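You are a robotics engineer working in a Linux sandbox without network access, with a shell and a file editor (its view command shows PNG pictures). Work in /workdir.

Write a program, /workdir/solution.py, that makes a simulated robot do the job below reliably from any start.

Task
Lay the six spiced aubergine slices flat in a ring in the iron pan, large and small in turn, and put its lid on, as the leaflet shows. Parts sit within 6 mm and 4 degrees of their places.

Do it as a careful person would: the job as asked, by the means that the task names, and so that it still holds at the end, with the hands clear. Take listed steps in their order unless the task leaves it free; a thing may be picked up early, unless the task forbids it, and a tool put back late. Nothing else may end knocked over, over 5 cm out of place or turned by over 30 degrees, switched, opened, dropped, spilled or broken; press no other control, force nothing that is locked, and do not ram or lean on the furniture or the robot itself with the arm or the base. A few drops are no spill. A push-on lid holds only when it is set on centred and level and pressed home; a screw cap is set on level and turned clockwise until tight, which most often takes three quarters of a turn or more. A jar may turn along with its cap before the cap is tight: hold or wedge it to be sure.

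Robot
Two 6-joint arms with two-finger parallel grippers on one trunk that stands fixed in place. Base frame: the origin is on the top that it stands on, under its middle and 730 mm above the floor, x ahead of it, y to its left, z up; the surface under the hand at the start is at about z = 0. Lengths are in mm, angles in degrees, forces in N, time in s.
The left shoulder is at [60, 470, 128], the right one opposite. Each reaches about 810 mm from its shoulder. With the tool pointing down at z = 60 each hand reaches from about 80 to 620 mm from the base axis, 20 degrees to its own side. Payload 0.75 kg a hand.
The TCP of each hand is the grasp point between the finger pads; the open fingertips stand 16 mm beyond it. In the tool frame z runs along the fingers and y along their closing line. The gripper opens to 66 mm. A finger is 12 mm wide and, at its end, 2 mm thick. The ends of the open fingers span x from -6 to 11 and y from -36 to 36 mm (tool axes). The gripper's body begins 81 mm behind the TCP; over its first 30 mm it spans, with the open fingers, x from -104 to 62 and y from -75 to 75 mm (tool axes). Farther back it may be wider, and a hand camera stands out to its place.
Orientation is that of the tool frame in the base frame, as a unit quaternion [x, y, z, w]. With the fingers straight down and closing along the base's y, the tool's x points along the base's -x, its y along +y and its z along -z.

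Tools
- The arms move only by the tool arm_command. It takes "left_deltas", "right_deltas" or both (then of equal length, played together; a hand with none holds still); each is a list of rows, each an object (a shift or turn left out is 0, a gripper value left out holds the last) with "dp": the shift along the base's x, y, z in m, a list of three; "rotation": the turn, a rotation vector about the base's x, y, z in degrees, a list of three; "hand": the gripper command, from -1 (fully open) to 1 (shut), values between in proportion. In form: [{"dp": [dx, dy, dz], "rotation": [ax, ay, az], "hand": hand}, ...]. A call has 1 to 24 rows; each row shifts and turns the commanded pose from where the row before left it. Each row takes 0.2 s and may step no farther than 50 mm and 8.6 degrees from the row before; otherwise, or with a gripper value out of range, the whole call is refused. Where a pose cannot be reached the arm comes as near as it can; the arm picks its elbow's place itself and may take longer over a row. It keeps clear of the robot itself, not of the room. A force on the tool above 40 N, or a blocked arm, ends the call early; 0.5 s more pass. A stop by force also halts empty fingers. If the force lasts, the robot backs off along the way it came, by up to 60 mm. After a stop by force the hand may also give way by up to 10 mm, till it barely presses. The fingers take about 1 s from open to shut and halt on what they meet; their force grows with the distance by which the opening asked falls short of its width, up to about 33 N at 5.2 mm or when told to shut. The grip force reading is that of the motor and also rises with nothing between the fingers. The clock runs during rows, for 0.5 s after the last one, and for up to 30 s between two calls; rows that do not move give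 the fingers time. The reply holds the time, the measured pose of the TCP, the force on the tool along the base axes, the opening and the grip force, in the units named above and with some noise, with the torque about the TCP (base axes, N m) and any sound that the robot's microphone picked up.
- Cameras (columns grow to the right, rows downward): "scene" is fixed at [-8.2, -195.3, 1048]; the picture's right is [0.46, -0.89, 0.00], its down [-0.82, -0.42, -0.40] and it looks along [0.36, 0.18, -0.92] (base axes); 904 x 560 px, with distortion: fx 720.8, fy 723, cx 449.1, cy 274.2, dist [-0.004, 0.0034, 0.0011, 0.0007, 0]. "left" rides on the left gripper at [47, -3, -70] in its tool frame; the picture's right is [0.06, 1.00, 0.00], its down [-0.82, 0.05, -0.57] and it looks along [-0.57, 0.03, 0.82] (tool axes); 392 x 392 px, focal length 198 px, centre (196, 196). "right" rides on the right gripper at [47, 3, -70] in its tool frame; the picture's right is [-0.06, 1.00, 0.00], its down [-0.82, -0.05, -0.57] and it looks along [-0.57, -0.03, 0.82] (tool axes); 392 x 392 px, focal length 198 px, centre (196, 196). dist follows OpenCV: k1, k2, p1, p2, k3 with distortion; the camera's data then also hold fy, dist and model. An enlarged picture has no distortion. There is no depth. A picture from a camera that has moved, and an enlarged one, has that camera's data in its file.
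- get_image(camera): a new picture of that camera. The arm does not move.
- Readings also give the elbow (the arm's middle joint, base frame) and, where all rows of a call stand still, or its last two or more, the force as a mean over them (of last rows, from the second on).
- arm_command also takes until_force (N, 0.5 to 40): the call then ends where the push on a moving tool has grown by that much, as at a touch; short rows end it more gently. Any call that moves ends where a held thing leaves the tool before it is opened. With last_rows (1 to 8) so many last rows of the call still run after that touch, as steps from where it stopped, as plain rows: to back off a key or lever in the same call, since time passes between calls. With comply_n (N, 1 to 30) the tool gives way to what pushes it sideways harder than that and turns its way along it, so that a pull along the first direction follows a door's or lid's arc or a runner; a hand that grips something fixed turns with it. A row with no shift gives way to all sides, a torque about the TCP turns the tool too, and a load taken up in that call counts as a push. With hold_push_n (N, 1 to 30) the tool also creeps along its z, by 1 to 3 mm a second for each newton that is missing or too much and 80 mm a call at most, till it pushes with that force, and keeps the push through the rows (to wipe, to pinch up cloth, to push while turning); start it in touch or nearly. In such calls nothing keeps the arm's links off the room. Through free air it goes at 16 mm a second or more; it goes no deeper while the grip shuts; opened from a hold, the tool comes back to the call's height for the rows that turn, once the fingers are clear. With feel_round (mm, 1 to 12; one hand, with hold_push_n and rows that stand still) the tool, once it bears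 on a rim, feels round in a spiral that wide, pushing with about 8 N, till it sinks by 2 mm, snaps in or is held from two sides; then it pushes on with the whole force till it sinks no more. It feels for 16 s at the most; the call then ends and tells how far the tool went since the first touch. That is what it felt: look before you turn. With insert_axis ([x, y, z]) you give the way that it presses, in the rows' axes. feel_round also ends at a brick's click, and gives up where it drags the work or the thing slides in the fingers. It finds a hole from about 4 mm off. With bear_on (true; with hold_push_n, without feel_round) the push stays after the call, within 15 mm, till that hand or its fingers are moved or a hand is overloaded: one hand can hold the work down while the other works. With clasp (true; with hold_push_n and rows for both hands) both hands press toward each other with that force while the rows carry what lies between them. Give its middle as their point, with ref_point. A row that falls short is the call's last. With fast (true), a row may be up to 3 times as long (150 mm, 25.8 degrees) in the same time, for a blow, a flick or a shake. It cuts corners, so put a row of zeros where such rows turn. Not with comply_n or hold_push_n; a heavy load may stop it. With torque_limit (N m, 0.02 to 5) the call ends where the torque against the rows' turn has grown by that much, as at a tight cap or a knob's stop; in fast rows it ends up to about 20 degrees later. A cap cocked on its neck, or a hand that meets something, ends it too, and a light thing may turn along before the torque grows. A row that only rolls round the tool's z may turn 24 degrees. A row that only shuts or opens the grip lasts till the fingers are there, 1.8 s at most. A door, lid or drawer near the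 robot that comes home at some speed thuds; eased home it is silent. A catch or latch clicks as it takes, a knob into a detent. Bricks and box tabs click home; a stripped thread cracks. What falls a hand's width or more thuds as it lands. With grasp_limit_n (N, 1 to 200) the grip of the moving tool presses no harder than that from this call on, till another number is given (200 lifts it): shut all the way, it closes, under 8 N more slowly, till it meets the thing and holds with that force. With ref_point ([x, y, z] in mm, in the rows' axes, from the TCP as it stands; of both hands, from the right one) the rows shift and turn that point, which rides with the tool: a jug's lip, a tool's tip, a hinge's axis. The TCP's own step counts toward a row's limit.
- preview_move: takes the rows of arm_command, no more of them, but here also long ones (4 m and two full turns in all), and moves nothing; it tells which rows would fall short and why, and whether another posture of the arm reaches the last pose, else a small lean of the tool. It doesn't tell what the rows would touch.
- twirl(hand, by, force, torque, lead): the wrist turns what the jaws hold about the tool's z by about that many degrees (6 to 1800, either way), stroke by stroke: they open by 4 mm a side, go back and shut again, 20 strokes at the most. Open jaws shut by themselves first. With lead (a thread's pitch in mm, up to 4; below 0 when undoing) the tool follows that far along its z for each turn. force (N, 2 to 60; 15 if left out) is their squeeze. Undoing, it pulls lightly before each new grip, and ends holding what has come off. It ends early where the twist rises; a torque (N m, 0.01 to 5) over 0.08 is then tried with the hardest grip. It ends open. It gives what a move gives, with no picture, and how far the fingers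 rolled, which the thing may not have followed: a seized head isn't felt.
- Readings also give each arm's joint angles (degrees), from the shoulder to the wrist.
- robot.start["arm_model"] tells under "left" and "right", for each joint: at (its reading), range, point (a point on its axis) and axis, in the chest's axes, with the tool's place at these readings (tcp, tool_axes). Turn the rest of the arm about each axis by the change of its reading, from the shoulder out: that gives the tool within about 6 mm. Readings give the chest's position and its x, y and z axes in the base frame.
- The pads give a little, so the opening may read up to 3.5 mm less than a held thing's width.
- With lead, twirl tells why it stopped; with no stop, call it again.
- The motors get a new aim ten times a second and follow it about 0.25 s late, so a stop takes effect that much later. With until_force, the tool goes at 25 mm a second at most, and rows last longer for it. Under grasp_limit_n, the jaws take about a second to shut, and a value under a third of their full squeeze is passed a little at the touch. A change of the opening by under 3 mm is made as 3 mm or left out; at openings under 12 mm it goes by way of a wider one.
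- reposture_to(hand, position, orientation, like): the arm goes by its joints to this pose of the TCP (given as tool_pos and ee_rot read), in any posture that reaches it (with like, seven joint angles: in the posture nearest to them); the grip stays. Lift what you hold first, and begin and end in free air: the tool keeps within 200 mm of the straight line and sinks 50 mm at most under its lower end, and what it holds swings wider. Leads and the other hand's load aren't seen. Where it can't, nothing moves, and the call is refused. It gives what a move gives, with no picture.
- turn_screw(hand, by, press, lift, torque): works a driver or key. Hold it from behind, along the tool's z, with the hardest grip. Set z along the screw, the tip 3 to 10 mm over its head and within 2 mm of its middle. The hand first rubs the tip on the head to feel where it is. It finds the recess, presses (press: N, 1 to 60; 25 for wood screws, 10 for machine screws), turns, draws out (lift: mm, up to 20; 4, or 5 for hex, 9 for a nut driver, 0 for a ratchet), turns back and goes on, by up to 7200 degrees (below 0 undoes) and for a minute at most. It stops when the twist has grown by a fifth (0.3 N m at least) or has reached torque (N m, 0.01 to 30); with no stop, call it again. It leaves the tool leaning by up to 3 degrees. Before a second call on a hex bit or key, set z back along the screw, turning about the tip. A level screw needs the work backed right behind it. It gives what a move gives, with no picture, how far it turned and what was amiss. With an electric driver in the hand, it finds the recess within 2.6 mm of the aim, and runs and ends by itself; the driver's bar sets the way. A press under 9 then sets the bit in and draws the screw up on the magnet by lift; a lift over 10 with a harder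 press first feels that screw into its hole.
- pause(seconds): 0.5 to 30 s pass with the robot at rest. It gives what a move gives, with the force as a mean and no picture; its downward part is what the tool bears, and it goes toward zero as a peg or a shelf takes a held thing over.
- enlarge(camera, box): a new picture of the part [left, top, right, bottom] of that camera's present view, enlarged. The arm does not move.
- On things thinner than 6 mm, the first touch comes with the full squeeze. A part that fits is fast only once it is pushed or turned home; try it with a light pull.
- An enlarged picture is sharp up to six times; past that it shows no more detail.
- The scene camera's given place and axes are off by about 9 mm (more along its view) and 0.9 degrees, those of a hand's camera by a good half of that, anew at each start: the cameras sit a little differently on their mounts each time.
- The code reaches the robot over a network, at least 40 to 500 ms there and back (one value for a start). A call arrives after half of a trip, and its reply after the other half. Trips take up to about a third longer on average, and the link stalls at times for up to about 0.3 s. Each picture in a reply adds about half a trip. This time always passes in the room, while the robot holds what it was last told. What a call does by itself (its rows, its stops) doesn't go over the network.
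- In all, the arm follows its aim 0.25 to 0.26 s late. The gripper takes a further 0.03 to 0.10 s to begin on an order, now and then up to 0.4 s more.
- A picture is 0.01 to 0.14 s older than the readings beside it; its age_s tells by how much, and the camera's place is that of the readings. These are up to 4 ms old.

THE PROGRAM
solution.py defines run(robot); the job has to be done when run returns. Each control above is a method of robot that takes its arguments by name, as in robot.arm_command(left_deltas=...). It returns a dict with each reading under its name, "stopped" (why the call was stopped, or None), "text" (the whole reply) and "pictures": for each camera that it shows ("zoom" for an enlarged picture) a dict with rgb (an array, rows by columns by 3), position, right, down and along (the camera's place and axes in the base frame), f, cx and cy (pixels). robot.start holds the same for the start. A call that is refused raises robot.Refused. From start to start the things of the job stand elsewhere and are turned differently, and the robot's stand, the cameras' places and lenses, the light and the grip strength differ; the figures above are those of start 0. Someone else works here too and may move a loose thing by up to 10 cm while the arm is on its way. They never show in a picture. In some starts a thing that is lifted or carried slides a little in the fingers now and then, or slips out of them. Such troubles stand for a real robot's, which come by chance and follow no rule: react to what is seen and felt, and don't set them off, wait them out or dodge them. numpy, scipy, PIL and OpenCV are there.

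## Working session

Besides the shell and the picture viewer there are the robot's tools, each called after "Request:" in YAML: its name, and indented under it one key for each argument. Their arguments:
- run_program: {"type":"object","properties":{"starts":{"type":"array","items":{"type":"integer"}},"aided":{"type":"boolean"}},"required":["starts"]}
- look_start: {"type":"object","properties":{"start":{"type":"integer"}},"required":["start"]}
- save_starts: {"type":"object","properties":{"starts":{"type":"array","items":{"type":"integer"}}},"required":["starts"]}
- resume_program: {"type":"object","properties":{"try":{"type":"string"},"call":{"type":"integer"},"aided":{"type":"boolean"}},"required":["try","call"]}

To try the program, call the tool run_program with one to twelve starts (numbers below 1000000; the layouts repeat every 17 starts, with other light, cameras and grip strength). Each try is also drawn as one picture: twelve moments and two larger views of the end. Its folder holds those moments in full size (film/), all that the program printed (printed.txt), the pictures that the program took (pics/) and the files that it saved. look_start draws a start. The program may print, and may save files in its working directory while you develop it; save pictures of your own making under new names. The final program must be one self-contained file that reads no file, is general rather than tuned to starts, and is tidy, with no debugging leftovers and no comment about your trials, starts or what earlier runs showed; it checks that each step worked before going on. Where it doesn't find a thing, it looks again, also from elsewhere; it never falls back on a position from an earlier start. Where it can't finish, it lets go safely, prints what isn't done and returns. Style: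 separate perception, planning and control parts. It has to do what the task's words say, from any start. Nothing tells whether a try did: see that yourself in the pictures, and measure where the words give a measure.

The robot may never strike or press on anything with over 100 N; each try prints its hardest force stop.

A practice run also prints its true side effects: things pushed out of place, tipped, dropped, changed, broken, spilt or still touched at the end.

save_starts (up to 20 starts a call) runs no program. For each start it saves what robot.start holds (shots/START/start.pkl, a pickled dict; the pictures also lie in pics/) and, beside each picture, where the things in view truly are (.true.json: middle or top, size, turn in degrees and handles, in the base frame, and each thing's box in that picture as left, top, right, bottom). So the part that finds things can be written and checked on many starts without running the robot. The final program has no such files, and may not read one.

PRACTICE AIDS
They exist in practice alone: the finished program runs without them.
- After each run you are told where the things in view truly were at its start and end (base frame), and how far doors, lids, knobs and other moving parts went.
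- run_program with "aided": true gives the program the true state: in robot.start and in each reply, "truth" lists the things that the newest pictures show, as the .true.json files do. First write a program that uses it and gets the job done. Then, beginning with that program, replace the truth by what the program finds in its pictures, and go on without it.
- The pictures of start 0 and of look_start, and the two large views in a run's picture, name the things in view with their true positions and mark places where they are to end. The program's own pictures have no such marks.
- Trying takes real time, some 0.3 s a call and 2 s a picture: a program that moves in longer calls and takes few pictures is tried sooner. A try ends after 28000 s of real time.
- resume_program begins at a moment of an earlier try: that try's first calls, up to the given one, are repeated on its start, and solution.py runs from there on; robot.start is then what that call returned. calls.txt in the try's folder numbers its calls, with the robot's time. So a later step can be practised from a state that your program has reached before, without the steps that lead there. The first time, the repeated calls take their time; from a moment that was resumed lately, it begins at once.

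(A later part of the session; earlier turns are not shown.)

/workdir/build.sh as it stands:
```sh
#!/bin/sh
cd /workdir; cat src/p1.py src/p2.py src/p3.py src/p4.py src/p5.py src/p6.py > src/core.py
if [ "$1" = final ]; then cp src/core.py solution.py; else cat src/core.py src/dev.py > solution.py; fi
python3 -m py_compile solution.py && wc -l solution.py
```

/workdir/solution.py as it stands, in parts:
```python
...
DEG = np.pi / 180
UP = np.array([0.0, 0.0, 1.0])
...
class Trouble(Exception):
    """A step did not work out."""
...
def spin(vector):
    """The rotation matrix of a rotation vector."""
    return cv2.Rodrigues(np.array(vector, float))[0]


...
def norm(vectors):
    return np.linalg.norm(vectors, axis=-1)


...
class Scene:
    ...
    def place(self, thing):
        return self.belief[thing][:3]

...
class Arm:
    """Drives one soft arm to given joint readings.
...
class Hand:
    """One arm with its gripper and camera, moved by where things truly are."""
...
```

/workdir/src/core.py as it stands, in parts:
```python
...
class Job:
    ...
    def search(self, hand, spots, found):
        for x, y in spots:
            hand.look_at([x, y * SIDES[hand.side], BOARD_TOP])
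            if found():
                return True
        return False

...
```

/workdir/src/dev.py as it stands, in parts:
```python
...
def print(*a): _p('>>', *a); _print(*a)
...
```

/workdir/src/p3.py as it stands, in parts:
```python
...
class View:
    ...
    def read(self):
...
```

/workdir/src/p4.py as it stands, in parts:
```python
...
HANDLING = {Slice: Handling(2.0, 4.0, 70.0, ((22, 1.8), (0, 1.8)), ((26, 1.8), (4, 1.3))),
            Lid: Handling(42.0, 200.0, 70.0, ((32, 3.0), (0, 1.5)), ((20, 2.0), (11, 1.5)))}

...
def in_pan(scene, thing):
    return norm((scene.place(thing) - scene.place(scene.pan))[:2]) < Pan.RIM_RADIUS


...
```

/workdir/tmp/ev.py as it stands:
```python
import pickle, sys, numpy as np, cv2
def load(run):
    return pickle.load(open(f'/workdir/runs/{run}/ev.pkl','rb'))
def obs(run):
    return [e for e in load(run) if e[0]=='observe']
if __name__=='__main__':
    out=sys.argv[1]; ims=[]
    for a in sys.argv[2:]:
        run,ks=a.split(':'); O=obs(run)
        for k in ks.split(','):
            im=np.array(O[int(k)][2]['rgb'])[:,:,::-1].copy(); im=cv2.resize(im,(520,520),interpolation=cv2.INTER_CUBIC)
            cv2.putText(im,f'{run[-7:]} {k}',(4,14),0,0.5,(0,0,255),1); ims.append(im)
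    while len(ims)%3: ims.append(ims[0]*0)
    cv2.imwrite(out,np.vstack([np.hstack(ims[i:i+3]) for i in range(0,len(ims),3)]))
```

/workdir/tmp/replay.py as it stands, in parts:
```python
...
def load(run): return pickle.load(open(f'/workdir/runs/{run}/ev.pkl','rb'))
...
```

```bash
cd /workdir; grep -n -A60 'TAKE Lid' runs/016_start11/dev.txt | head -90; python3 tmp/score.py 016; python3 - <<'E'
import pickle,numpy as np
EV=pickle.load(open('runs/016_start11/ev.pkl','rb'))
k=-1
for i,e in enumerate(EV):
    if e[0]=='observe':
        k+=1
        l=[t for t in e[6] if 'lid' in t['name']]
        if k>=40: print(k,e[1],l)
    if e[0]=='call' and e[2]['stopped']:
        print(e[2]['text']); print([ (np.round(np.array(r.get('dp',[0,0,0]))*1000,1).tolist()) for r in e[1]['right_deltas']])
        print(EV[i-1][0],EV[i-2][0],EV[i-3][0])
E
```

```text
136:TAKE Lid [ 298.  -346.1   21.    -0.3    0.8   -0.    -0.2] lean 9 cost 1.0
137-    move 40>1.7
138-  pic 41 t=308 r [ 299.7 -345.2  144.8] d [ 0.3  0.6 -1.2] n=6 Lid:0.65/0.94
139-    move 25>1.4
140-  pic 42 t=311 r [ 299.4 -344.7  103. ] d [-0.8 -0.1 -0.6] n=6 Lid:0.55/0.97
141-    move 19>2.0 2>1.9 2>0.5
142-  !! 159 stopped in row 8 (right hand): the held thing left the tool; the commanded pose is now the measured one
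143-    move 44>1.6
144-  width 0.0
145-  EST [2.5, 2.3, 0.9, 1.2, 0.7, 1.0] pan [362.4  -4.4 -93.8] lid [ -64.8 -340.4  -41.8] [-0.3  0.8]
146->> Trouble: stopped in row 8 (right hand): the held thing left the tool; the commanded pose is now the measured one
147-    move 287>2.4
148-  pic 43 t=328 r [327.4 -65.4 219.5] d [-0.1  0.7  2.4] n=6 Pan:0.76/0.94 lar:1.00/1.00 lar:0.78/1.00 sma:1.00/1.00 sma:1.00/1.00 sma:1.00/1.00 lar:1.00/1.00
149-    move 235>3.6
150-  pic 44 t=332 r [ 328.8 -297.3  231.5] d [ 0.5 -0.7  0.1] n=6 Lid:0.77/0.99 Pan:0.31/0.94 sma:0.35/1.00
151-    move 83>2.4
152-  pic 45 t=336 r [ 270.9 -351.8  197.4] d [-1.4 -0.7 -1.1] n=6 Lid:0.87/0.95
153:TAKE Lid [ 292.6 -348.5   20.5   -0.1    0.7   -0.    -0.1] lean 9 cost 1.4
154-    move 42>2.1
155-  pic 46 t=344 r [ 290.7 -347.4  142.8] d [-1.2 -0.  -1.1] n=6 Lid:0.65/0.94
156-    move 25>1.4
157-  pic 47 t=346 r [ 292.9 -347.4  102.4] d [-0.5  0.  -0.5] n=6 Lid:0.55/0.99
158-    move 20>0.9
159-    move 45>4.0
160-  width 39.3
161-    move 2>1.2
162-    move 355>8.9
163-  pic 48 t=360 r [363.4  -1.8 128.2] d [-0.7  2.6  0.2] n=6 Pan:0.22/0.94 lar:1.00/1.00 sma:0.42/0.82 sma:1.00/1.00 lar:0.47/1.00 held [ 8.6 -0.8 50.3] [-0.2  0.8]
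164-    move 4>9.7 10>4.6 5>1.3
165-  pic 49 t=365 r [361.9  -3.8 131.2] d [-0.  -0.2  0.1] n=6 Pan:0.21/0.94 lar:1.00/1.00 sma:0.47/0.84 sma:1.00/1.00 lar:0.47/1.00 held [ 8.6 -0.8 50.3] [-0.2  0.8]
166-    move 5>1.0
167-    move 7>0.9
168-    move 0>0.2 16>2.5
169-  EST [2.8, 2.2, 1.1, 1.3, 0.9, 1.0] pan [361.7  -4.6 -94. ] lid [ 0.1 -0.1  0. ] [0. 0.]
170-    move 84>3.9
171-  pic 50 t=380 r [317. -36. 228.] d [ 0.1 -0.4  2.6] n=6 Lid:0.81/0.83 Pan:0.76/0.96 lar:0.55/1.00 lar:1.00/1.00 sma:1.00/0.95 sma:1.00/1.00 sma:1.00/1.00 lar:1.00/1.00
172-    move 47>1.5
173-  pic 51 t=385 r [356.7 -62.3 226. ] d [ 0.3 -0.6 -0.9] n=6 Lid:0.81/0.87 Pan:0.70/0.69 lar:0.82/1.00 lar:0.90/0.97 sma:1.00/1.00 sma:0.45/1.00 sma:1.00/1.00 lar:1.00/1.00
174-  EST [2.8, 2.2, 1.0, 1.3, 1.2, 0.8] pan [361.8  -4.7 -94. ] lid [-0.9 -0.6 -0.1] [-0. -0.]
175-    move 342>2.9
176->> Done.
016_start11 [2.2 2.7 1.1 1.2 0.5 1.1] (array([-1., -1.,  0.]), 0) []
016_start13 [0.7 1.5 0.4 1.1 0.4 3. ] (array([1., 0., 0.]), 0) []
016_start2 [1.  0.6 1.2 0.4 2.2 0.6] (array([-1.,  0.,  0.]), 0) []
016_start6 [1.  1.9 1.7 1.2 1.4 0.4] (array([ 0., -2.,  0.]), 0) []
40 right [{'name': 'domed pan lid', 'centre': [293.0, -347.0, 43.0], 'size': [251.0, 251.0, 62.0], 'yaw': 75.0, 'tilt': 0, 'foot_top_z': [12.0, 74.0]}]
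41 right [{'name': 'domed pan lid', 'centre': [293.0, -347.0, 43.0], 'size': [251.0, 251.0, 62.0], 'yaw': 75.0, 'tilt': 0, 'foot_top_z': [12.0, 74.0]}]
42 right [{'name': 'domed pan lid', 'centre': [293.0, -347.0, 43.0], 'size': [251.0, 251.0, 62.0], 'yaw': 75.0, 'tilt': 0, 'foot_top_z': [12.0, 74.0]}]
time_s: 320.4
left_tool_pos: [387.0, 397.6, 214.9]
left_ee_rot: [0.091, 0.996, -0.012, 0.005]
left_wrist_force: [0.6, -1.1, 0.1]
left_moment: [0.04, 0.01, 0.03]
left_width: 65.8
left_gripper_force: 0.0
left_joint angles: [11.7, -5.0, 0.0, 98.3, 1.3, 86.0, 1.2]
left_elbow: [93.0, 463.1, 432.0]
right_tool_pos: [293.8, -344.3, 136.4]
right_ee_rot: [-0.411, 0.908, 0.022, 0.079]
right_wrist_force: [-0.1, -0.9, -1.9]
right_moment: [0.02, -0.04, 0.04]
right_width: 0.0
right_gripper_force: 15.9
right_joint angles: [26.7, -20.8, 0.0, 129.4, 2.3, 62.2, -23.0]
right_elbow: [14.9, -493.0, 430.0]
right joints allow a turn about the tool's z of: [190.0, -150.0]
chest position: [0.2, -0.0, 127.9]
chest axes: [[1.0, 0.0, 0.0], [0.0, 1.0, 0.0], [0.0, 0.0, 1.0]]
stopped in row 8 (right hand): the held thing left the tool; the commanded pose is now the measured one
[[1.4, 0.8, 5.5], [1.1, 0.5, 10.8], [-0.1, -0.2, 12.3], [-0.3, -0.3, 12.7], [-0.3, -0.3, 12.6], [-0.3, -0.2, 11.0], [-0.2, -0.2, 7.8], [-0.1, -0.1, 3.0], [0.0, 0.0, 0.0], [0.0, 0.0, 0.0]]
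attach call glide
43 right [{'name': 'domed pan lid', 'centre': [289.0, -349.0, 43.0], 'size': [251.0, 251.0, 62.0], 'yaw': 76.0, 'tilt': 0, 'foot_top_z': [12.0, 74.0]}]
44 right [{'name': 'domed pan lid', 'centre': [289.0, -349.0, 43.0], 'size': [251.0, 251.0, 62.0], 'yaw': 76.0, 'tilt': 0, 'foot_top_z': [12.0, 74.0]}]
45 right [{'name': 'domed pan lid', 'centre': [289.0, -349.0, 43.0], 'size': [251.0, 251.0, 62.0], 'yaw': 76.0, 'tilt': 0, 'foot_top_z': [12.0, 74.0]}]
46 right [{'name': 'domed pan lid', 'centre': [289.0, -349.0, 43.0], 'size': [251.0, 251.0, 62.0], 'yaw': 76.0, 'tilt': 0, 'foot_top_z': [12.0, 74.0]}]
47 right [{'name': 'domed pan lid', 'centre': [289.0, -349.0, 43.0], 'size': [251.0, 251.0, 62.0], 'yaw': 76.0, 'tilt': 0, 'foot_top_z': [12.0, 74.0]}]
48 right [{'name': 'domed pan lid', 'centre': [359.0, -6.0, 102.0], 'size': [251.0, 251.0, 62.0], 'yaw': 75.0, 'tilt': 1, 'foot_top_z': [69.0, 135.0]}]
49 right [{'name': 'domed pan lid', 'centre': [357.0, -8.0, 105.0], 'size': [251.0, 251.0, 62.0], 'yaw': 75.0, 'tilt': 0, 'foot_top_z': [74.0, 136.0]}]
50 right [{'name': 'domed pan lid', 'centre': [357.0, -8.0, 87.0], 'size': [251.0, 251.0, 62.0], 'yaw': 75.0, 'tilt': 0, 'foot_top_z': [56.0, 118.0]}]
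51 right [{'name': 'domed pan lid', 'centre': [357.0, -8.0, 87.0], 'size': [251.0, 251.0, 62.0], 'yaw': 75.0, 'tilt': 0, 'foot_top_z': [56.0, 118.0]}]
```

View /workdir/runs/016_start11/film.png

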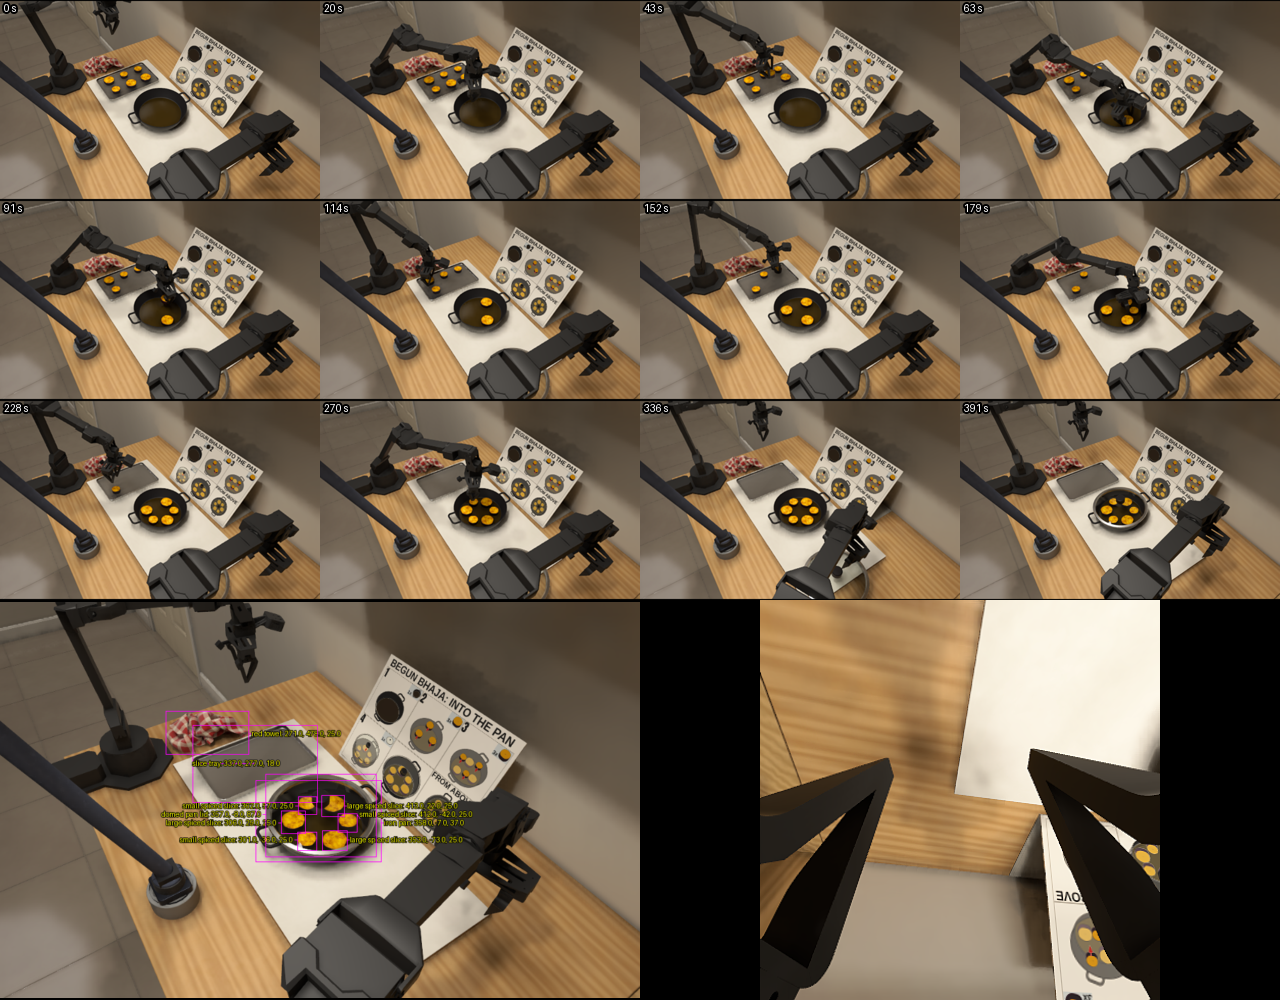

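```bash
cd /workdir; python3 - <<'E'
import pickle,numpy as np,glob
np.set_printoptions(suppress=True, precision=1, linewidth=220)
for d in sorted(glob.glob('runs/01[1-6]*')):
    try: EV=pickle.load(open(d+'/ev.pkl','rb'))
    except Exception: continue
    for i,e in enumerate(EV):
        if e[0]=='attach' and e[2]:
            c0=[x for x in EV[:i] if x[0]=='call'][-2:]; c1=[x for x in EV[i:] if x[0]=='call'][:3]
            s=e[3]
            print(d[5:], ' | '.join('w%.1f g%.0f z%.0f F%s %s'%(c[2][s+'_width'],c[2][s+'_gripper_force'],c[2][s+'_tool_pos'][2],np.array(c[2][s+'_wrist_force']),'STOP' if c[2]['stopped'] else '') for c in c0+c1[:1]))
E
cat runs/016_start11/calls.txt | sed -n 155,165p; cat runs/016_start11/printed.txt; python3 tmp/ev.py tmp/a.png 016_start11:42,47
```

```text
011_start0 w59.0 g0 z69 F[0.7 0.6 1.7]  | w39.2 g33 z69 F[-0.2 -1.3  4.9]  | w39.1 g33 z132 F[ 0.9  0.2 -8.3] 
012_start1 w58.9 g0 z68 F[ 0.1 -0.2  1. ]  | w39.1 g33 z67 F[ 0.9 -0.6  4.2]  | w39.1 g33 z134 F[-0.3  0.  -8.3] 
012_start1 w58.9 g0 z110 F[ 5.3  8.5 -0.2]  | w39.1 g33 z110 F[5.5 8.6 0.6]  | w39.1 g33 z132 F[-4.3 -8.5 -8.5] 
012_start2 w59.1 g0 z72 F[ 0.3 -0.1  2. ]  | w39.7 g24 z71 F[-0.1 -0.2  4.2]  | w39.7 g24 z133 F[ 1.5  0.6 -8.2] 
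012_start4 w59.1 g0 z70 F[1.6 0.2 1.7]  | w39.5 g33 z69 F[-1.1 -0.9  1.6]  | w39.5 g33 z132 F[-0.3 -1.  -7.4] 
012_start6 w59.1 g0 z70 F[ 0.  -0.6  1.6]  | w39.4 g33 z69 F[ 2.1 -0.1  4.6]  | w39.4 g33 z135 F[ 0.2 -0.2 -8. ] 
013_start10 w59.0 g0 z67 F[0.1 0.3 2. ]  | w39.0 g26 z67 F[-0.8  0.3  4.8]  | w39.0 g26 z137 F[ 0.5  0.6 -7.8] 
013_start3 w59.0 g0 z70 F[-0.5  0.5  1.7]  | w39.6 g23 z69 F[-0.2  0.3  8.5]  | w39.6 g23 z136 F[ 1.3  0.5 -8. ] 
013_start5 w59.1 g0 z68 F[ 3.9  0.9 -0.6]  | w38.8 g27 z68 F[ 2.  -0.2 -0.4]  | w38.8 g27 z136 F[-0.8  1.  -8.1] 
013_start7 w59.0 g0 z72 F[0.9 0.7 2.7]  | w39.6 g24 z71 F[ 0.  -0.4  2.3]  | w39.6 g24 z135 F[ 1.1  1.2 -7.6] 
013_start8 w59.0 g0 z67 F[0.6 0.1 2.1]  | w39.5 g23 z66 F[0.6 0.9 3.6]  | w39.5 g23 z136 F[ 0.2 -0.5 -6.9] 
013_start9 w59.0 g0 z69 F[ 1.4 -0.3  2.5]  | w39.4 g33 z68 F[ 1.1 -1.8  3.7]  | w39.4 g34 z137 F[ 0.1 -0.6 -7.8] 
014_start101 w59.1 g0 z71 F[ 0.5 -0.5  2.6]  | w39.3 g32 z71 F[ 0.1 -0.7  4.7]  | w39.3 g33 z136 F[-0.6 -0.1 -6.9] 
014_start102 w58.9 g0 z71 F[-0.1 -0.9  1.6]  | w39.1 g31 z71 F[ 0.2 -0.5  3.3]  | w39.1 g31 z135 F[ 0.6  0.4 -8.4] 
014_start11 w59.0 g0 z72 F[ 0.6 -0.3  1.6]  | w39.3 g33 z72 F[-1.7 -0.7  6.9]  | w39.3 g33 z136 F[ 0.6  0.3 -7.7] 
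014_start12 w59.1 g0 z72 F[ 0.9 -0.1  1.5]  | w39.3 g32 z71 F[1.9 0.4 6.9]  | w39.3 g31 z135 F[-0.3 -0.1 -7.7] 
014_start13 w59.1 g0 z90 F[ 3.2  1.9 -1.1]  | w0.0 g26 z92 F[ 3.3  1.1 -1.5]  | w44.8 g0 z92 F[2.1 1.  0.3] 
014_start13 w58.8 g0 z71 F[0.5 0.9 2.3]  | w39.2 g33 z70 F[ 0.5 -0.4  2.7]  | w0.0 g24 z128 F[-0.8  0.  -3. ] STOP
014_start13 w59.1 g0 z70 F[-0.6 -0.1  2.6]  | w39.2 g33 z70 F[ 0.5 -1.6  2.8]  | w39.2 g33 z140 F[-0.3 -0.3 -7.1] 
014_start14 w59.0 g0 z71 F[ 1.1 -0.1  2.3]  | w39.4 g33 z70 F[ 0.8 -1.3  5.6]  | w39.4 g33 z136 F[ 0.9  0.  -9. ] 
014_start15 w59.0 g0 z68 F[0.  0.5 1.2]  | w39.4 g32 z68 F[-0.3 -1.2  4.7]  | w39.4 g33 z136 F[-0.5 -0.3 -7.9] 
014_start16 w59.0 g0 z71 F[ 0.5 -0.5  1.8]  | w39.4 g21 z70 F[ 0.5 -1.1  6. ]  | w39.4 g21 z138 F[ 0.8 -0.8 -9. ] 
016_start11 w59.0 g0 z71 F[0.2 0.5 2.2]  | w39.3 g33 z70 F[ 1.6 -1.5  4.9]  | w0.0 g16 z136 F[-0.1 -0.9 -1.9] STOP
016_start11 w59.0 g0 z70 F[ 0.2 -0.4  2. ]  | w39.3 g34 z70 F[1.1 0.3 3.1]  | w39.3 g33 z136 F[ 0.1  0.2 -7.9] 
016_start13 w59.1 g0 z71 F[ 0.6 -0.2  1.2]  | w39.2 g33 z69 F[ 1.  -0.4  3.5]  | w39.2 g33 z135 F[ 0.1 -1.3 -7. ] 
016_start2 w59.1 g0 z72 F[ 1.2 -0.9  1.4]  | w39.7 g24 z71 F[1.9 0.3 4.4]  | w39.7 g24 z134 F[ 0.4  0.3 -8.6] 
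016_start6 w59.1 g0 z69 F[0.7 0.2 1.8]  | w39.4 g33 z69 F[-0.5  0.5  5. ]  | w39.4 g33 z134 F[ 0.1  0.4 -8.2] 
155 313.4 s arm_command
156 314.9 s arm_command
157 316.4 s arm_command
158 318.2 s arm_command
159 320.4 s arm_command
160 322.4 s arm_command
161 326.4 s arm_command
162 328.1 s arm_command
163 328.4 s get_image
164 332.3 s arm_command
165 332.6 s get_image
Trouble: stopped in row 8 (right hand): the held thing left the tool; the commanded pose is now the measured one
Done.
TRUE [2.2 2.7 1.1 1.2 0.5 1.1] (array([-1., -1.,  0.]), 0)
takes 8 warn 1   EST [2.8, 2.2, 1.0, 1.3, 1.2, 0.8] pan [361.8  -4.7 -94. ] lid [-0.9 -0.6 -0.1] [-0. -0.]
```

View /workdir/tmp/a.png

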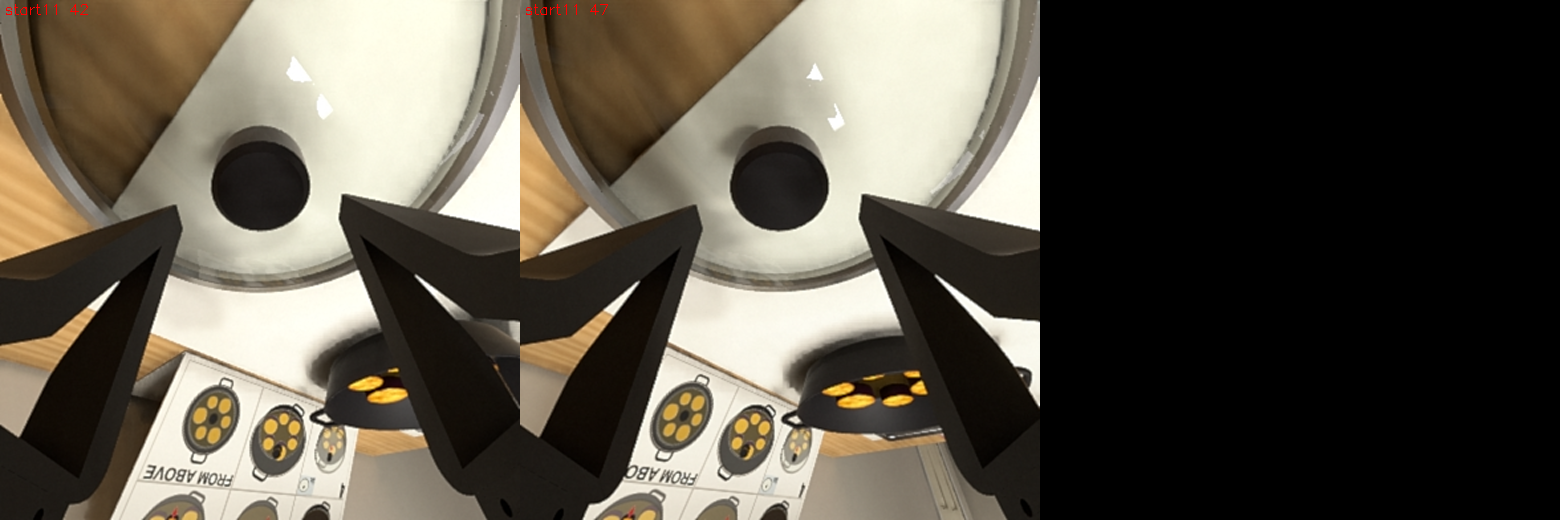

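```bash
cd /workdir; python3 - <<'E'
import re,glob,numpy as np
np.set_printoptions(suppress=True, precision=1, linewidth=220)
A=[]
for d in sorted(glob.glob('runs/01[1-6]*')):
    try: T=open(d+'/dev.txt').read().split('\n')
    except Exception: continue
    lid=False
    for l in T:
        if l.startswith('TAKE'): lid='Lid' in l
        m=re.search(r'pic (\d+).*held \[(.*?)\] \[(.*?)\]',l)
        if m and not lid:
            v=np.array(m[2].split()+m[3].split(),float); A.append(v)
            if abs(v[0]-2.7)>2.5 or abs(v[2]-12)>2.5 or np.hypot(*v[3:])>4: print(d,m[1],v)
A=np.array(A); print(len(A),A.mean(0),A.std(0))
E
cat tmp/replay.py; grep -l . runs/015*/printed.txt; ls runs | head -20
```

```text
runs/012_start2 6 [ 5.6 -0.3 11.9  1.4 -0.4]
runs/012_start2 7 [ 5.6 -0.4 11.4  1.3 -0.5]
runs/013_start7 17 [ 5.4 -0.6 13.5 -0.7 -0.3]
runs/014_start101 6 [ 7.6 -0.2 13.2  0.9 -0.7]
runs/014_start101 7 [ 7.7 -0.4 12.9  0.9 -0.7]
runs/014_start101 11 [ 3.3 -0.3 22.2  0.6 -0. ]
runs/014_start101 12 [ 2.8  0.1 23.1 -0.  -0.3]
runs/014_start11 6 [ 5.4 -0.5 12.1  0.7 -0.7]
runs/014_start11 7 [ 5.4 -0.5 11.7  0.5 -1. ]
runs/014_start11 16 [ 3.4 -0.2 17.  -0.3 -0.2]
runs/014_start11 17 [ 3.2 -0.3 17.6 -0.6 -0.7]
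runs/014_start14 16 [ 2.3 -1.1  8.8 -1.5 -2.1]
runs/016_start11 16 [ 4.  -0.7 15.8  0.6  0.2]
runs/016_start11 17 [ 3.2 -0.2 17.1 -0.1 -0.3]
runs/016_start11 26 [ 1.4  0.3  9.   0.1 -0.7]
runs/016_start11 27 [ 1.4 -0.1  9.4 -0.5 -0.3]
runs/016_start13 11 [ 9.8 -0.5 15.3  0.5 -0.2]
runs/016_start13 12 [ 9.8 -0.5 15.7  0.5 -0.6]
runs/016_start13 31 [ 2.7  0.9  9.   0.6 -1.6]
runs/016_start2 12 [ 2.5 -0.2 15.4  0.5  0.1]
runs/016_start6 16 [-0.6  0.3 10.6  0.5 -0.2]
runs/016_start6 17 [-0.6  0.4 10.6  0.6 -0.2]
runs/016_start6 27 [ 3.1 -0.7 14.7 -0.9  0.5]
286 [ 2.7  0.1 11.7 -0.2 -0.5] [1.2 0.5 1.6 0.6 0.5]
import sys, pickle, numpy as np, cv2
sys.path.insert(0,'/workdir/src'); sys.path.insert(0,'/workdir/tmp')
import core as C
from core import *
np.set_printoptions(suppress=True, precision=1, linewidth=220)
def load(run): return pickle.load(open(f'/workdir/runs/{run}/ev.pkl','rb'))
SG=[]
_f=View.fuse
def _fuse(self,s): SG.extend(s); return _f(self,s)
View.fuse=_fuse
def nm(t): return getattr(t,'size',type(t).__name__)[:3]
class R: pass
def mkscene(start):
    r=R(); r.start=start
    return Job(r).scene
def replay(run, cb=None, pre=None, stop=None):
    EV=load(run); sc=mkscene(EV[0][1]); k=-1
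    for e in EV[1:]:
        if e[0]=='observe':
            k+=1
            if stop is not None and k>stop: break
            _,side,shot,joints,opening,lw,truth=e[:7]
            sc.lid_wanted=lw; SG.clear()
            if pre: pre(k,sc,e)
            sc.observe(side,shot,joints,opening)
            if cb: cb(k,sc,e,list(SG))
        elif e[0]=='mount':
            sc.errors['left' if e[1] else 'right'].mount=e[2]
        elif e[0]=='attach':
            _,place,is_lid,side,j=e
            t=sc.lid if is_lid else min(sc.slices,key=lambda t:norm(sc.place(t)-place))
            if t is None: break
            sc.attach(t,side,j)
        elif e[0]=='detach':
            t=next(t for t in sc.things() if t.held_by); sc.detach(t,e[1],e[2])
    return sc
def view_of(sc,e):
    _,side,shot,joints,opening=e[:5]
    pic=Picture(shot); er=sc.errors[side]
    j=er.chain.solve(pic.read_camera@inverse(er.read_mount),joints)
    for corners in Fingers(opening,0).corners: pic.cover(pic.project(er.mount,corners))
    return View(sc,side,j,pic)
def draw(sc,e,sg,Z=2,label=''):
    v=view_of(sc,e); im=cv2.resize(np.array(e[2]['rgb'])[:,:,::-1].copy(),None,fx=Z,fy=Z,interpolation=cv2.INTER_CUBIC)
    im=(255*(im/255.)**0.75).astype(np.uint8)
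    for t in sc.things():
        if t.held_by and t.held_by!=e[1]: continue
        view=inverse(sc.pose(t))@v.camera(t)
        for l in t.outlines(view[:3,3]):
            for p in v.picture.project(view,l.points+sc.belief[t][6]*l.outward):
                if abs(p).max()<1000: cv2.circle(im,tuple((p*Z).round().astype(int)),1,(255,0,255) if isinstance(t,Lid) else (255,128,0),-1)
    for s in sg:
        for m,c in zip(s.marks,s.clear):
            if c: cv2.circle(im,tuple((m*Z).round().astype(int)),2,(0,255,0),1)
    cv2.putText(im,label,(4,14),0,0.5,(0,0,255),1)
    return im
def sheet(ims,out,cols=2):
    while len(ims)%cols: ims.append(ims[0]*0)
    cv2.imwrite(out,np.vstack([np.hstack(ims[i:i+cols]) for i in range(0,len(ims),cols)]))
def line(k,sc,e,sg):
    h=[x for x in sc.things() if x.held_by]
    return ' '.join(map(str,['pic',k,e[1][0],sc.tool(e[1],e[3])[:3,3],'n=%d'%len(sc.slices),' '.join('%s:%.2f/%.2f'%(nm(s.thing),s.seen,s.match) for s in sg)]+(['held',sc.in_hand(h[0])[:3,3],sc.belief[h[0]][3:5]/DEG] if h else [])))
if __name__=='__main__':
    ims=[]
    for a in sys.argv[2:]:
        run,ks=a.split(':'); ks=list(map(int,ks.split(',')))
        def cb(k,sc,e,sg):
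            if k in ks: print(line(k,sc,e,sg)); ims.append(draw(sc,e,sg,label=f'{run} {k}'))
        replay(run,cb,stop=max(ks))
    sheet(ims,sys.argv[1])
002_start1
003_start0
004_start0
005_start15
005_start4
006_start15
007_start2
007_start5
008_start0
009_start0
009_start4
010_start0
010_start4
011_start0
012_start1
012_start2
012_start4
012_start6
013_start10
013_start3grep: runs/015*/printed.txt: No such file or directory
```

```bash
cd /workdir; sed -i 's/Lid: Handling(42.0, 200.0/Lid: Handling(38.0, 200.0/' src/p4.py
cat > src/faults.py <<'E'

# DEV ONLY: faults
PLANS = %PLANS%
_F = {}
def _fault_init(start):
    key = int(abs(start['right_tool_pos'][0]) * 10 + abs(start['left_tool_pos'][1]) * 1000)
    _F.clear(); _F.update(rng=np.random.default_rng(key), lays={'Slice': 0, 'Lid': 0}, takes={'Slice': 0, 'Lid': 0}, plan=PLANS)
def _dir(r): a = _F['rng'].uniform(0, 2 * np.pi); return np.array([np.cos(a), np.sin(a)]) * _F['rng'].uniform(*r)
_lay = Hand.lay
def _lay2(self, find_place):
    kind = type(self.load).__name__; n = _F['lays'][kind]; _F['lays'][kind] += 1
    f = _F['plan'].get(('lay', kind, n))
    if f and f[0] == 'drop':
        _F['drop'] = (_F['rng'].uniform(*f[1]), self.arm); print('FAULT drop', kind, round(_F['drop'][0], 2))
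    if f and f[0] == 'mislay':
        d = np.r_[_dir(f[1]), 0]; print('FAULT mislay', kind, d)
        return _lay(self, lambda: find_place() + d)
    if f and f[0] == 'pan':
        d = _dir(f[1]); a = _F['rng'].uniform(-20, 20) * DEG; sc = self.scene; c = sc.place(sc.pan); print('FAULT pan', d, round(a / DEG))
        for t in [sc.pan] + [t for t in sc.slices if not t.held_by and in_pan(sc, t)]:
            i = sc.belief.index[t]; sc.belief.mean[i[:2]] = (spin(a * UP) @ (sc.place(t) - c) + c)[:2] + d
        sc.belief.mean[sc.belief.index[sc.pan][5]] += a
    return _lay(self, find_place)
Hand.lay = _lay2
_take = Hand.take
def _take2(self, thing, lean):
    kind = type(thing).__name__; n = _F['takes'][kind]; _F['takes'][kind] += 1
    f = _F['plan'].get(('take', kind, n)); sc = self.scene
    if f:
        d = _dir(f[1]); print('FAULT', f[0], kind, d)
        for t in ([thing] if f[0] == 'one' else [t for t in sc.slices if not in_pan(sc, t)]):
            sc.belief.mean[sc.belief.index[t][:2]] += d
    return _take(self, thing, lean)
Hand.take = _take2
_send = Arm.send
def _send2(self, rows, **o):
    if 'drop' in _F and len(rows) > 9 and sum(norm(np.array(r.get('dp', [0, 0, 0])[:2])) for r in rows) > 0.06:
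        share, arm = _F.pop('drop'); way = np.cumsum([norm(np.array(r['dp'])) for r in rows])
        k = max(int(np.searchsorted(way, share * way[-1])) - 2, 0)
        rows = [dict(r) for r in rows[:k + 3]]; rows[k]['hand'] = -1.0
        _send(self, rows); _send(self, [{'hand': 1.0}] + [{'dp': [0, 0, 0]}] * 2)
        self.command = None; self.lead = np.zeros(6)
        raise Trouble('fake slip')
    return _send(self, rows, **o)
Arm.send = _send2
_run1 = run
def run(robot):
    _fault_init(robot.start); _run1(robot)
E
cat > mkfault.sh <<'E'
#!/bin/sh
cd /workdir; ./build.sh >/dev/null; python3 - "$1" <<'P'
import sys
open('solution.py','a').write(open('src/faults.py').read().replace('%PLANS%',sys.argv[1]))
P
python3 -m py_compile solution.py && wc -l solution.py
E
chmod +x mkfault.sh
./mkfault.sh "{('take','Slice',1):('one',(20,40)),('lay','Slice',1):('mislay',(6,10)),('lay','Slice',3):('pan',(20,70)),('take','Slice',5):('tray',(30,80)),('lay','Slice',6):('mislay',(6,9)),('take','Lid',0):('one',(30,90)),('lay','Lid',0):('mislay',(7,14))}"
```

```text
1742 solution.py
```

Request:
run_program:
  starts: [0,1,3,4]
  aided: true

```text
start 0: the program ran to its end; ended at 653 s after 358 calls; force stops 0; side effects: none; picture: runs/017_start0/film.png
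truly, at the start (base frame, mm): iron pan middle [343.0, 22.0, 37.0], turned -88.0 degrees; large spiced slice middle [242.0, 316.0, 25.0], turned -88.0 degrees; small spiced slice middle [244.0, 233.0, 25.0], turned -18.0 degrees; large spiced slice middle [332.0, 235.0, 25.0], turned 52.0 degrees; small spiced slice middle [418.0, 322.0, 25.0], turned 122.0 degrees; large spiced slice middle [420.0, 237.0, 25.0], turned -168.0 degrees; small spiced slice middle [330.0, 319.0, 25.0], turned -98.0 degrees; domed pan lid middle [349.0, -279.0, 43.0], turned -162.0 degrees; slice tray middle [331.0, 277.0, 18.0], turned -88.0 degrees; red towel middle [271.0, 478.0, 25.0], its own corners [[364.0, 406.0, 1.0], [257.0, 498.0, 1.0], [221.0, 412.0, 1.0], [352.0, 522.0, 1.0]], 21% lying open; white styling board middle [339.0, 2.0, 6.0], turned -88.0 degrees
truly, at the end (base frame, mm): iron pan middle [344.0, 21.0, 37.0], turned -89.0 degrees; large spiced slice middle [392.0, 57.0, 43.0], turned -79.0 degrees; small spiced slice middle [244.0, 232.0, 25.0], turned -18.0 degrees; large spiced slice middle [346.0, -42.0, 25.0], turned 29.0 degrees; small spiced slice middle [418.0, 321.0, 25.0], turned 122.0 degrees; large spiced slice middle [402.0, 52.0, 25.0], turned 179.0 degrees; small spiced slice middle [330.0, 319.0, 25.0], turned -98.0 degrees; domed pan lid middle [349.0, -279.0, 43.0], turned -162.0 degrees; red towel middle [271.0, 478.0, 25.0], its own corners [[364.0, 406.0, 1.0], [257.0, 498.0, 1.0], [221.0, 412.0, 1.0], [352.0, 522.0, 1.0]], 21% lying open; slice tray middle [331.0, 277.0, 18.0], turned -88.0 degrees
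FAULT one Slice [20.6 27.1]
Trouble: it is no longer there
FAULT mislay Slice [-5.2 -3.7  0. ]
FAULT pan [ 2.8 22.9] 3
Trouble: the pan is not where it was
Trouble: the hand does not get there
Trouble: the hand does not get there
FAULT mislay Slice [-6.1 -1.5  0. ]
Trouble: the hand does not get there
Trouble: the hand does not get there
FAULT tray Slice [ 23.4 -61.2]
Trouble: stopped in row 7 (left hand): the held thing left the tool; the commanded pose is now the measured one
Trouble: it is no longer there
Trouble: the hand does not get there
Not done: the ring of slices and the lid
TRUE [ 1.3  3.7 99.  99.  99.  99. ] (array([   5., -300.,  -44.]), 0)
takes 10 warn 1   EST [0.7, 99.0, 99.0, 63.6, 99.0, 64.7] pan [349.3  20.3 -88.6]

start 1: the program ran to its end; ended at 173 s after 106 calls; force stops 0; side effects: none; picture: runs/017_start1/film.png
truly, at the start (base frame, mm): iron pan middle [347.0, 11.0, 37.0], turned -89.0 degrees; large spiced slice middle [250.0, 306.0, 25.0], turned -89.0 degrees; small spiced slice middle [251.0, 222.0, 25.0], turned -19.0 degrees; large spiced slice middle [339.0, 224.0, 25.0], turned 51.0 degrees; small spiced slice middle [425.0, 309.0, 25.0], turned 121.0 degrees; large spiced slice middle [427.0, 225.0, 25.0], turned -169.0 degrees; small spiced slice middle [338.0, 307.0, 25.0], turned -99.0 degrees; domed pan lid middle [255.0, -269.0, 43.0], turned -7.0 degrees; red towel middle [271.0, 478.0, 25.0], its own corners [[364.0, 406.0, 1.0], [257.0, 498.0, 1.0], [221.0, 412.0, 1.0], [352.0, 522.0, 1.0]], 21% lying open; slice tray middle [338.0, 265.0, 18.0], turned -89.0 degrees
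truly, at the end (base frame, mm): iron pan middle [347.0, 11.0, 37.0], turned -89.0 degrees; large spiced slice middle [402.0, 44.0, 25.0], turned -39.0 degrees; small spiced slice middle [251.0, 222.0, 25.0], turned -19.0 degrees; large spiced slice middle [349.0, -54.0, 25.0], turned 31.0 degrees; small spiced slice middle [425.0, 309.0, 25.0], turned 121.0 degrees; large spiced slice middle [428.0, 225.0, 25.0], turned -169.0 degrees; small spiced slice middle [338.0, 307.0, 25.0], turned -99.0 degrees; domed pan lid middle [255.0, -269.0, 43.0], turned -7.0 degrees; red towel middle [271.0, 478.0, 25.0], its own corners [[364.0, 406.0, 1.0], [257.0, 498.0, 1.0], [221.0, 412.0, 1.0], [352.0, 522.0, 1.0]], 21% lying open; slice tray middle [338.0, 265.0, 18.0], turned -89.0 degrees
FAULT one Slice [30.1 11.3]
Trouble: it is no longer there
FAULT mislay Slice [-1.7 -5.8  0. ]
FAULT pan [44.8  1. ] 19
Trouble: the pan is not where it was
Trouble: there is no room to set it down
Trouble: there is no room to set it down
FAULT mislay Slice [8.4 2.2 0. ]
Trouble: there is no room to set it down
Trouble: there is no room to set it down
Trouble: there is no room to set it down
Trouble: there is no room to set it down
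Trouble: there is no room to set it down
Not done: the ring of slices and the lid
TRUE [ 1.3  0.1 99.  99.  99.  99. ] (array([ -92., -280.,  -44.]), 0)
takes 5 warn 0   EST [68.6, 37.3, 99.0, 34.5, 90.9, 99.0] pan [345.9  15.  -88.3]

start 3: the program ran to its end; ended at 647 s after 317 calls; force stops 2, the hardest at 40 N; side effects: none; picture: runs/017_start3/film.png
truly, at the start (base frame, mm): iron pan middle [334.0, 21.0, 37.0], turned -93.0 degrees; large spiced slice middle [254.0, 322.0, 25.0], turned -93.0 degrees; small spiced slice middle [251.0, 238.0, 25.0], turned -23.0 degrees; large spiced slice middle [339.0, 234.0, 25.0], turned 47.0 degrees; small spiced slice middle [430.0, 314.0, 25.0], turned 117.0 degrees; large spiced slice middle [426.0, 230.0, 25.0], turned -173.0 degrees; small spiced slice middle [342.0, 318.0, 25.0], turned -103.0 degrees; domed pan lid middle [286.0, -314.0, 43.0], turned 90.0 degrees; red towel middle [271.0, 478.0, 25.0], its own corners [[364.0, 406.0, 1.0], [257.0, 498.0, 1.0], [221.0, 412.0, 1.0], [352.0, 522.0, 1.0]], 21% lying open; slice tray middle [340.0, 276.0, 18.0], turned -93.0 degrees
truly, at the end (base frame, mm): iron pan middle [335.0, 20.0, 37.0], turned -93.0 degrees; large spiced slice middle [290.0, 48.0, 43.0], turned -71.0 degrees; small spiced slice middle [251.0, 238.0, 25.0], turned -23.0 degrees; large spiced slice middle [333.0, -45.0, 25.0], turned 25.0 degrees; small spiced slice middle [430.0, 314.0, 25.0], turned 117.0 degrees; large spiced slice middle [286.0, 60.0, 25.0], turned -51.0 degrees; small spiced slice middle [342.0, 318.0, 25.0], turned -103.0 degrees; domed pan lid middle [286.0, -314.0, 43.0], turned 90.0 degrees; red towel middle [271.0, 478.0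, 25.0], its own corners [[364.0, 406.0, 1.0], [257.0, 498.0, 1.0], [221.0, 412.0, 1.0], [352.0, 522.0, 1.0]], 21% lying open; slice tray middle [340.0, 276.0, 18.0], turned -93.0 degrees
FAULT one Slice [14.6 29.5]
Trouble: it is no longer there
FAULT mislay Slice [2.3 7.8 0. ]
FAULT pan [41.5 38.1] 10
Trouble: the pan is not where it was
FAULT tray Slice [36.3 16.8]
Trouble: it is no longer there
FAULT mislay Slice [3.7 4.9 0. ]
Trouble: the hand does not get there
Trouble: it is no longer there
Trouble: the hand does not get there
Trouble: stopped in row 3 (left hand): the force on the tool passed its limit at 40 N (the readings are from after the stop); the commanded pose is now the measured one
Trouble: stopped in row 4 (left hand): the force on the tool passed its limit at 40 N (the readings are from after the stop); the commanded pose is now the measured one
Trouble: the hand does not get there
Not done: the ring of slices and the lid
TRUE [ 1.7 99.   7.  99.  99.  99. ] (array([ -49., -334.,  -44.]), 0)
takes 11 warn 2   EST [2.6, 99.0, 99.0, 64.0, 99.0, 66.2] pan [336.5  20.7 -92.3]

start 4: the program ran to its end; ended at 178 s after 113 calls; force stops 0; side effects: none; picture: runs/017_start4/film.png
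truly, at the start (base frame, mm): iron pan middle [356.0, 0.0, 37.0], turned -90.0 degrees; large spiced slice middle [263.0, 297.0, 25.0], turned -90.0 degrees; small spiced slice middle [263.0, 213.0, 25.0], turned -20.0 degrees; large spiced slice middle [351.0, 213.0, 25.0], turned 50.0 degrees; small spiced slice middle [439.0, 297.0, 25.0], turned 120.0 degrees; large spiced slice middle [439.0, 213.0, 25.0], turned -170.0 degrees; small spiced slice middle [351.0, 297.0, 25.0], turned -100.0 degrees; domed pan lid middle [387.0, -355.0, 43.0], turned -91.0 degrees; slice tray middle [351.0, 255.0, 18.0], turned -90.0 degrees; red towel middle [271.0, 478.0, 25.0], its own corners [[364.0, 406.0, 1.0], [257.0, 498.0, 1.0], [221.0, 412.0, 1.0], [352.0, 522.0, 1.0]], 21% lying open; white styling board middle [351.0, -20.0, 6.0], turned -90.0 degrees
truly, at the end (base frame, mm): iron pan middle [356.0, 0.0, 37.0], turned -90.0 degrees; large spiced slice middle [410.0, 32.0, 25.0], turned -71.0 degrees; small spiced slice middle [263.0, 213.0, 25.0], turned -20.0 degrees; large spiced slice middle [357.0, -63.0, 25.0], turned 25.0 degrees; small spiced slice middle [439.0, 297.0, 25.0], turned 120.0 degrees; large spiced slice middle [441.0, 213.0, 25.0], turned -170.0 degrees; small spiced slice middle [351.0, 297.0, 25.0], turned -100.0 degrees; domed pan lid middle [387.0, -355.0, 43.0], turned -91.0 degrees; slice tray middle [351.0, 255.0, 18.0], turned -90.0 degrees
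FAULT one Slice [-30.7  22.4]
Trouble: it is no longer there
FAULT mislay Slice [-9. -2.  0.]
FAULT pan [ 36.3 -32. ] -17
Trouble: the pan is not where it was
Trouble: there is no room to set it down
Trouble: there is no room to set it down
FAULT mislay Slice [5.7 4.2 0. ]
Trouble: there is no room to set it down
Trouble: there is no room to set it down
Trouble: there is no room to set it down
Trouble: there is no room to set it down
Trouble: there is no room to set it down
Not done: the ring of slices and the lid
TRUE [ 1.4  1.4 99.  99.  99.  99. ] (array([  31., -355.,  -44.]), 0)
takes 5 warn 0   EST [36.8, 66.7, 99.0, 45.3, 99.0, 97.8] pan [343.    5.4 -89.5]
```

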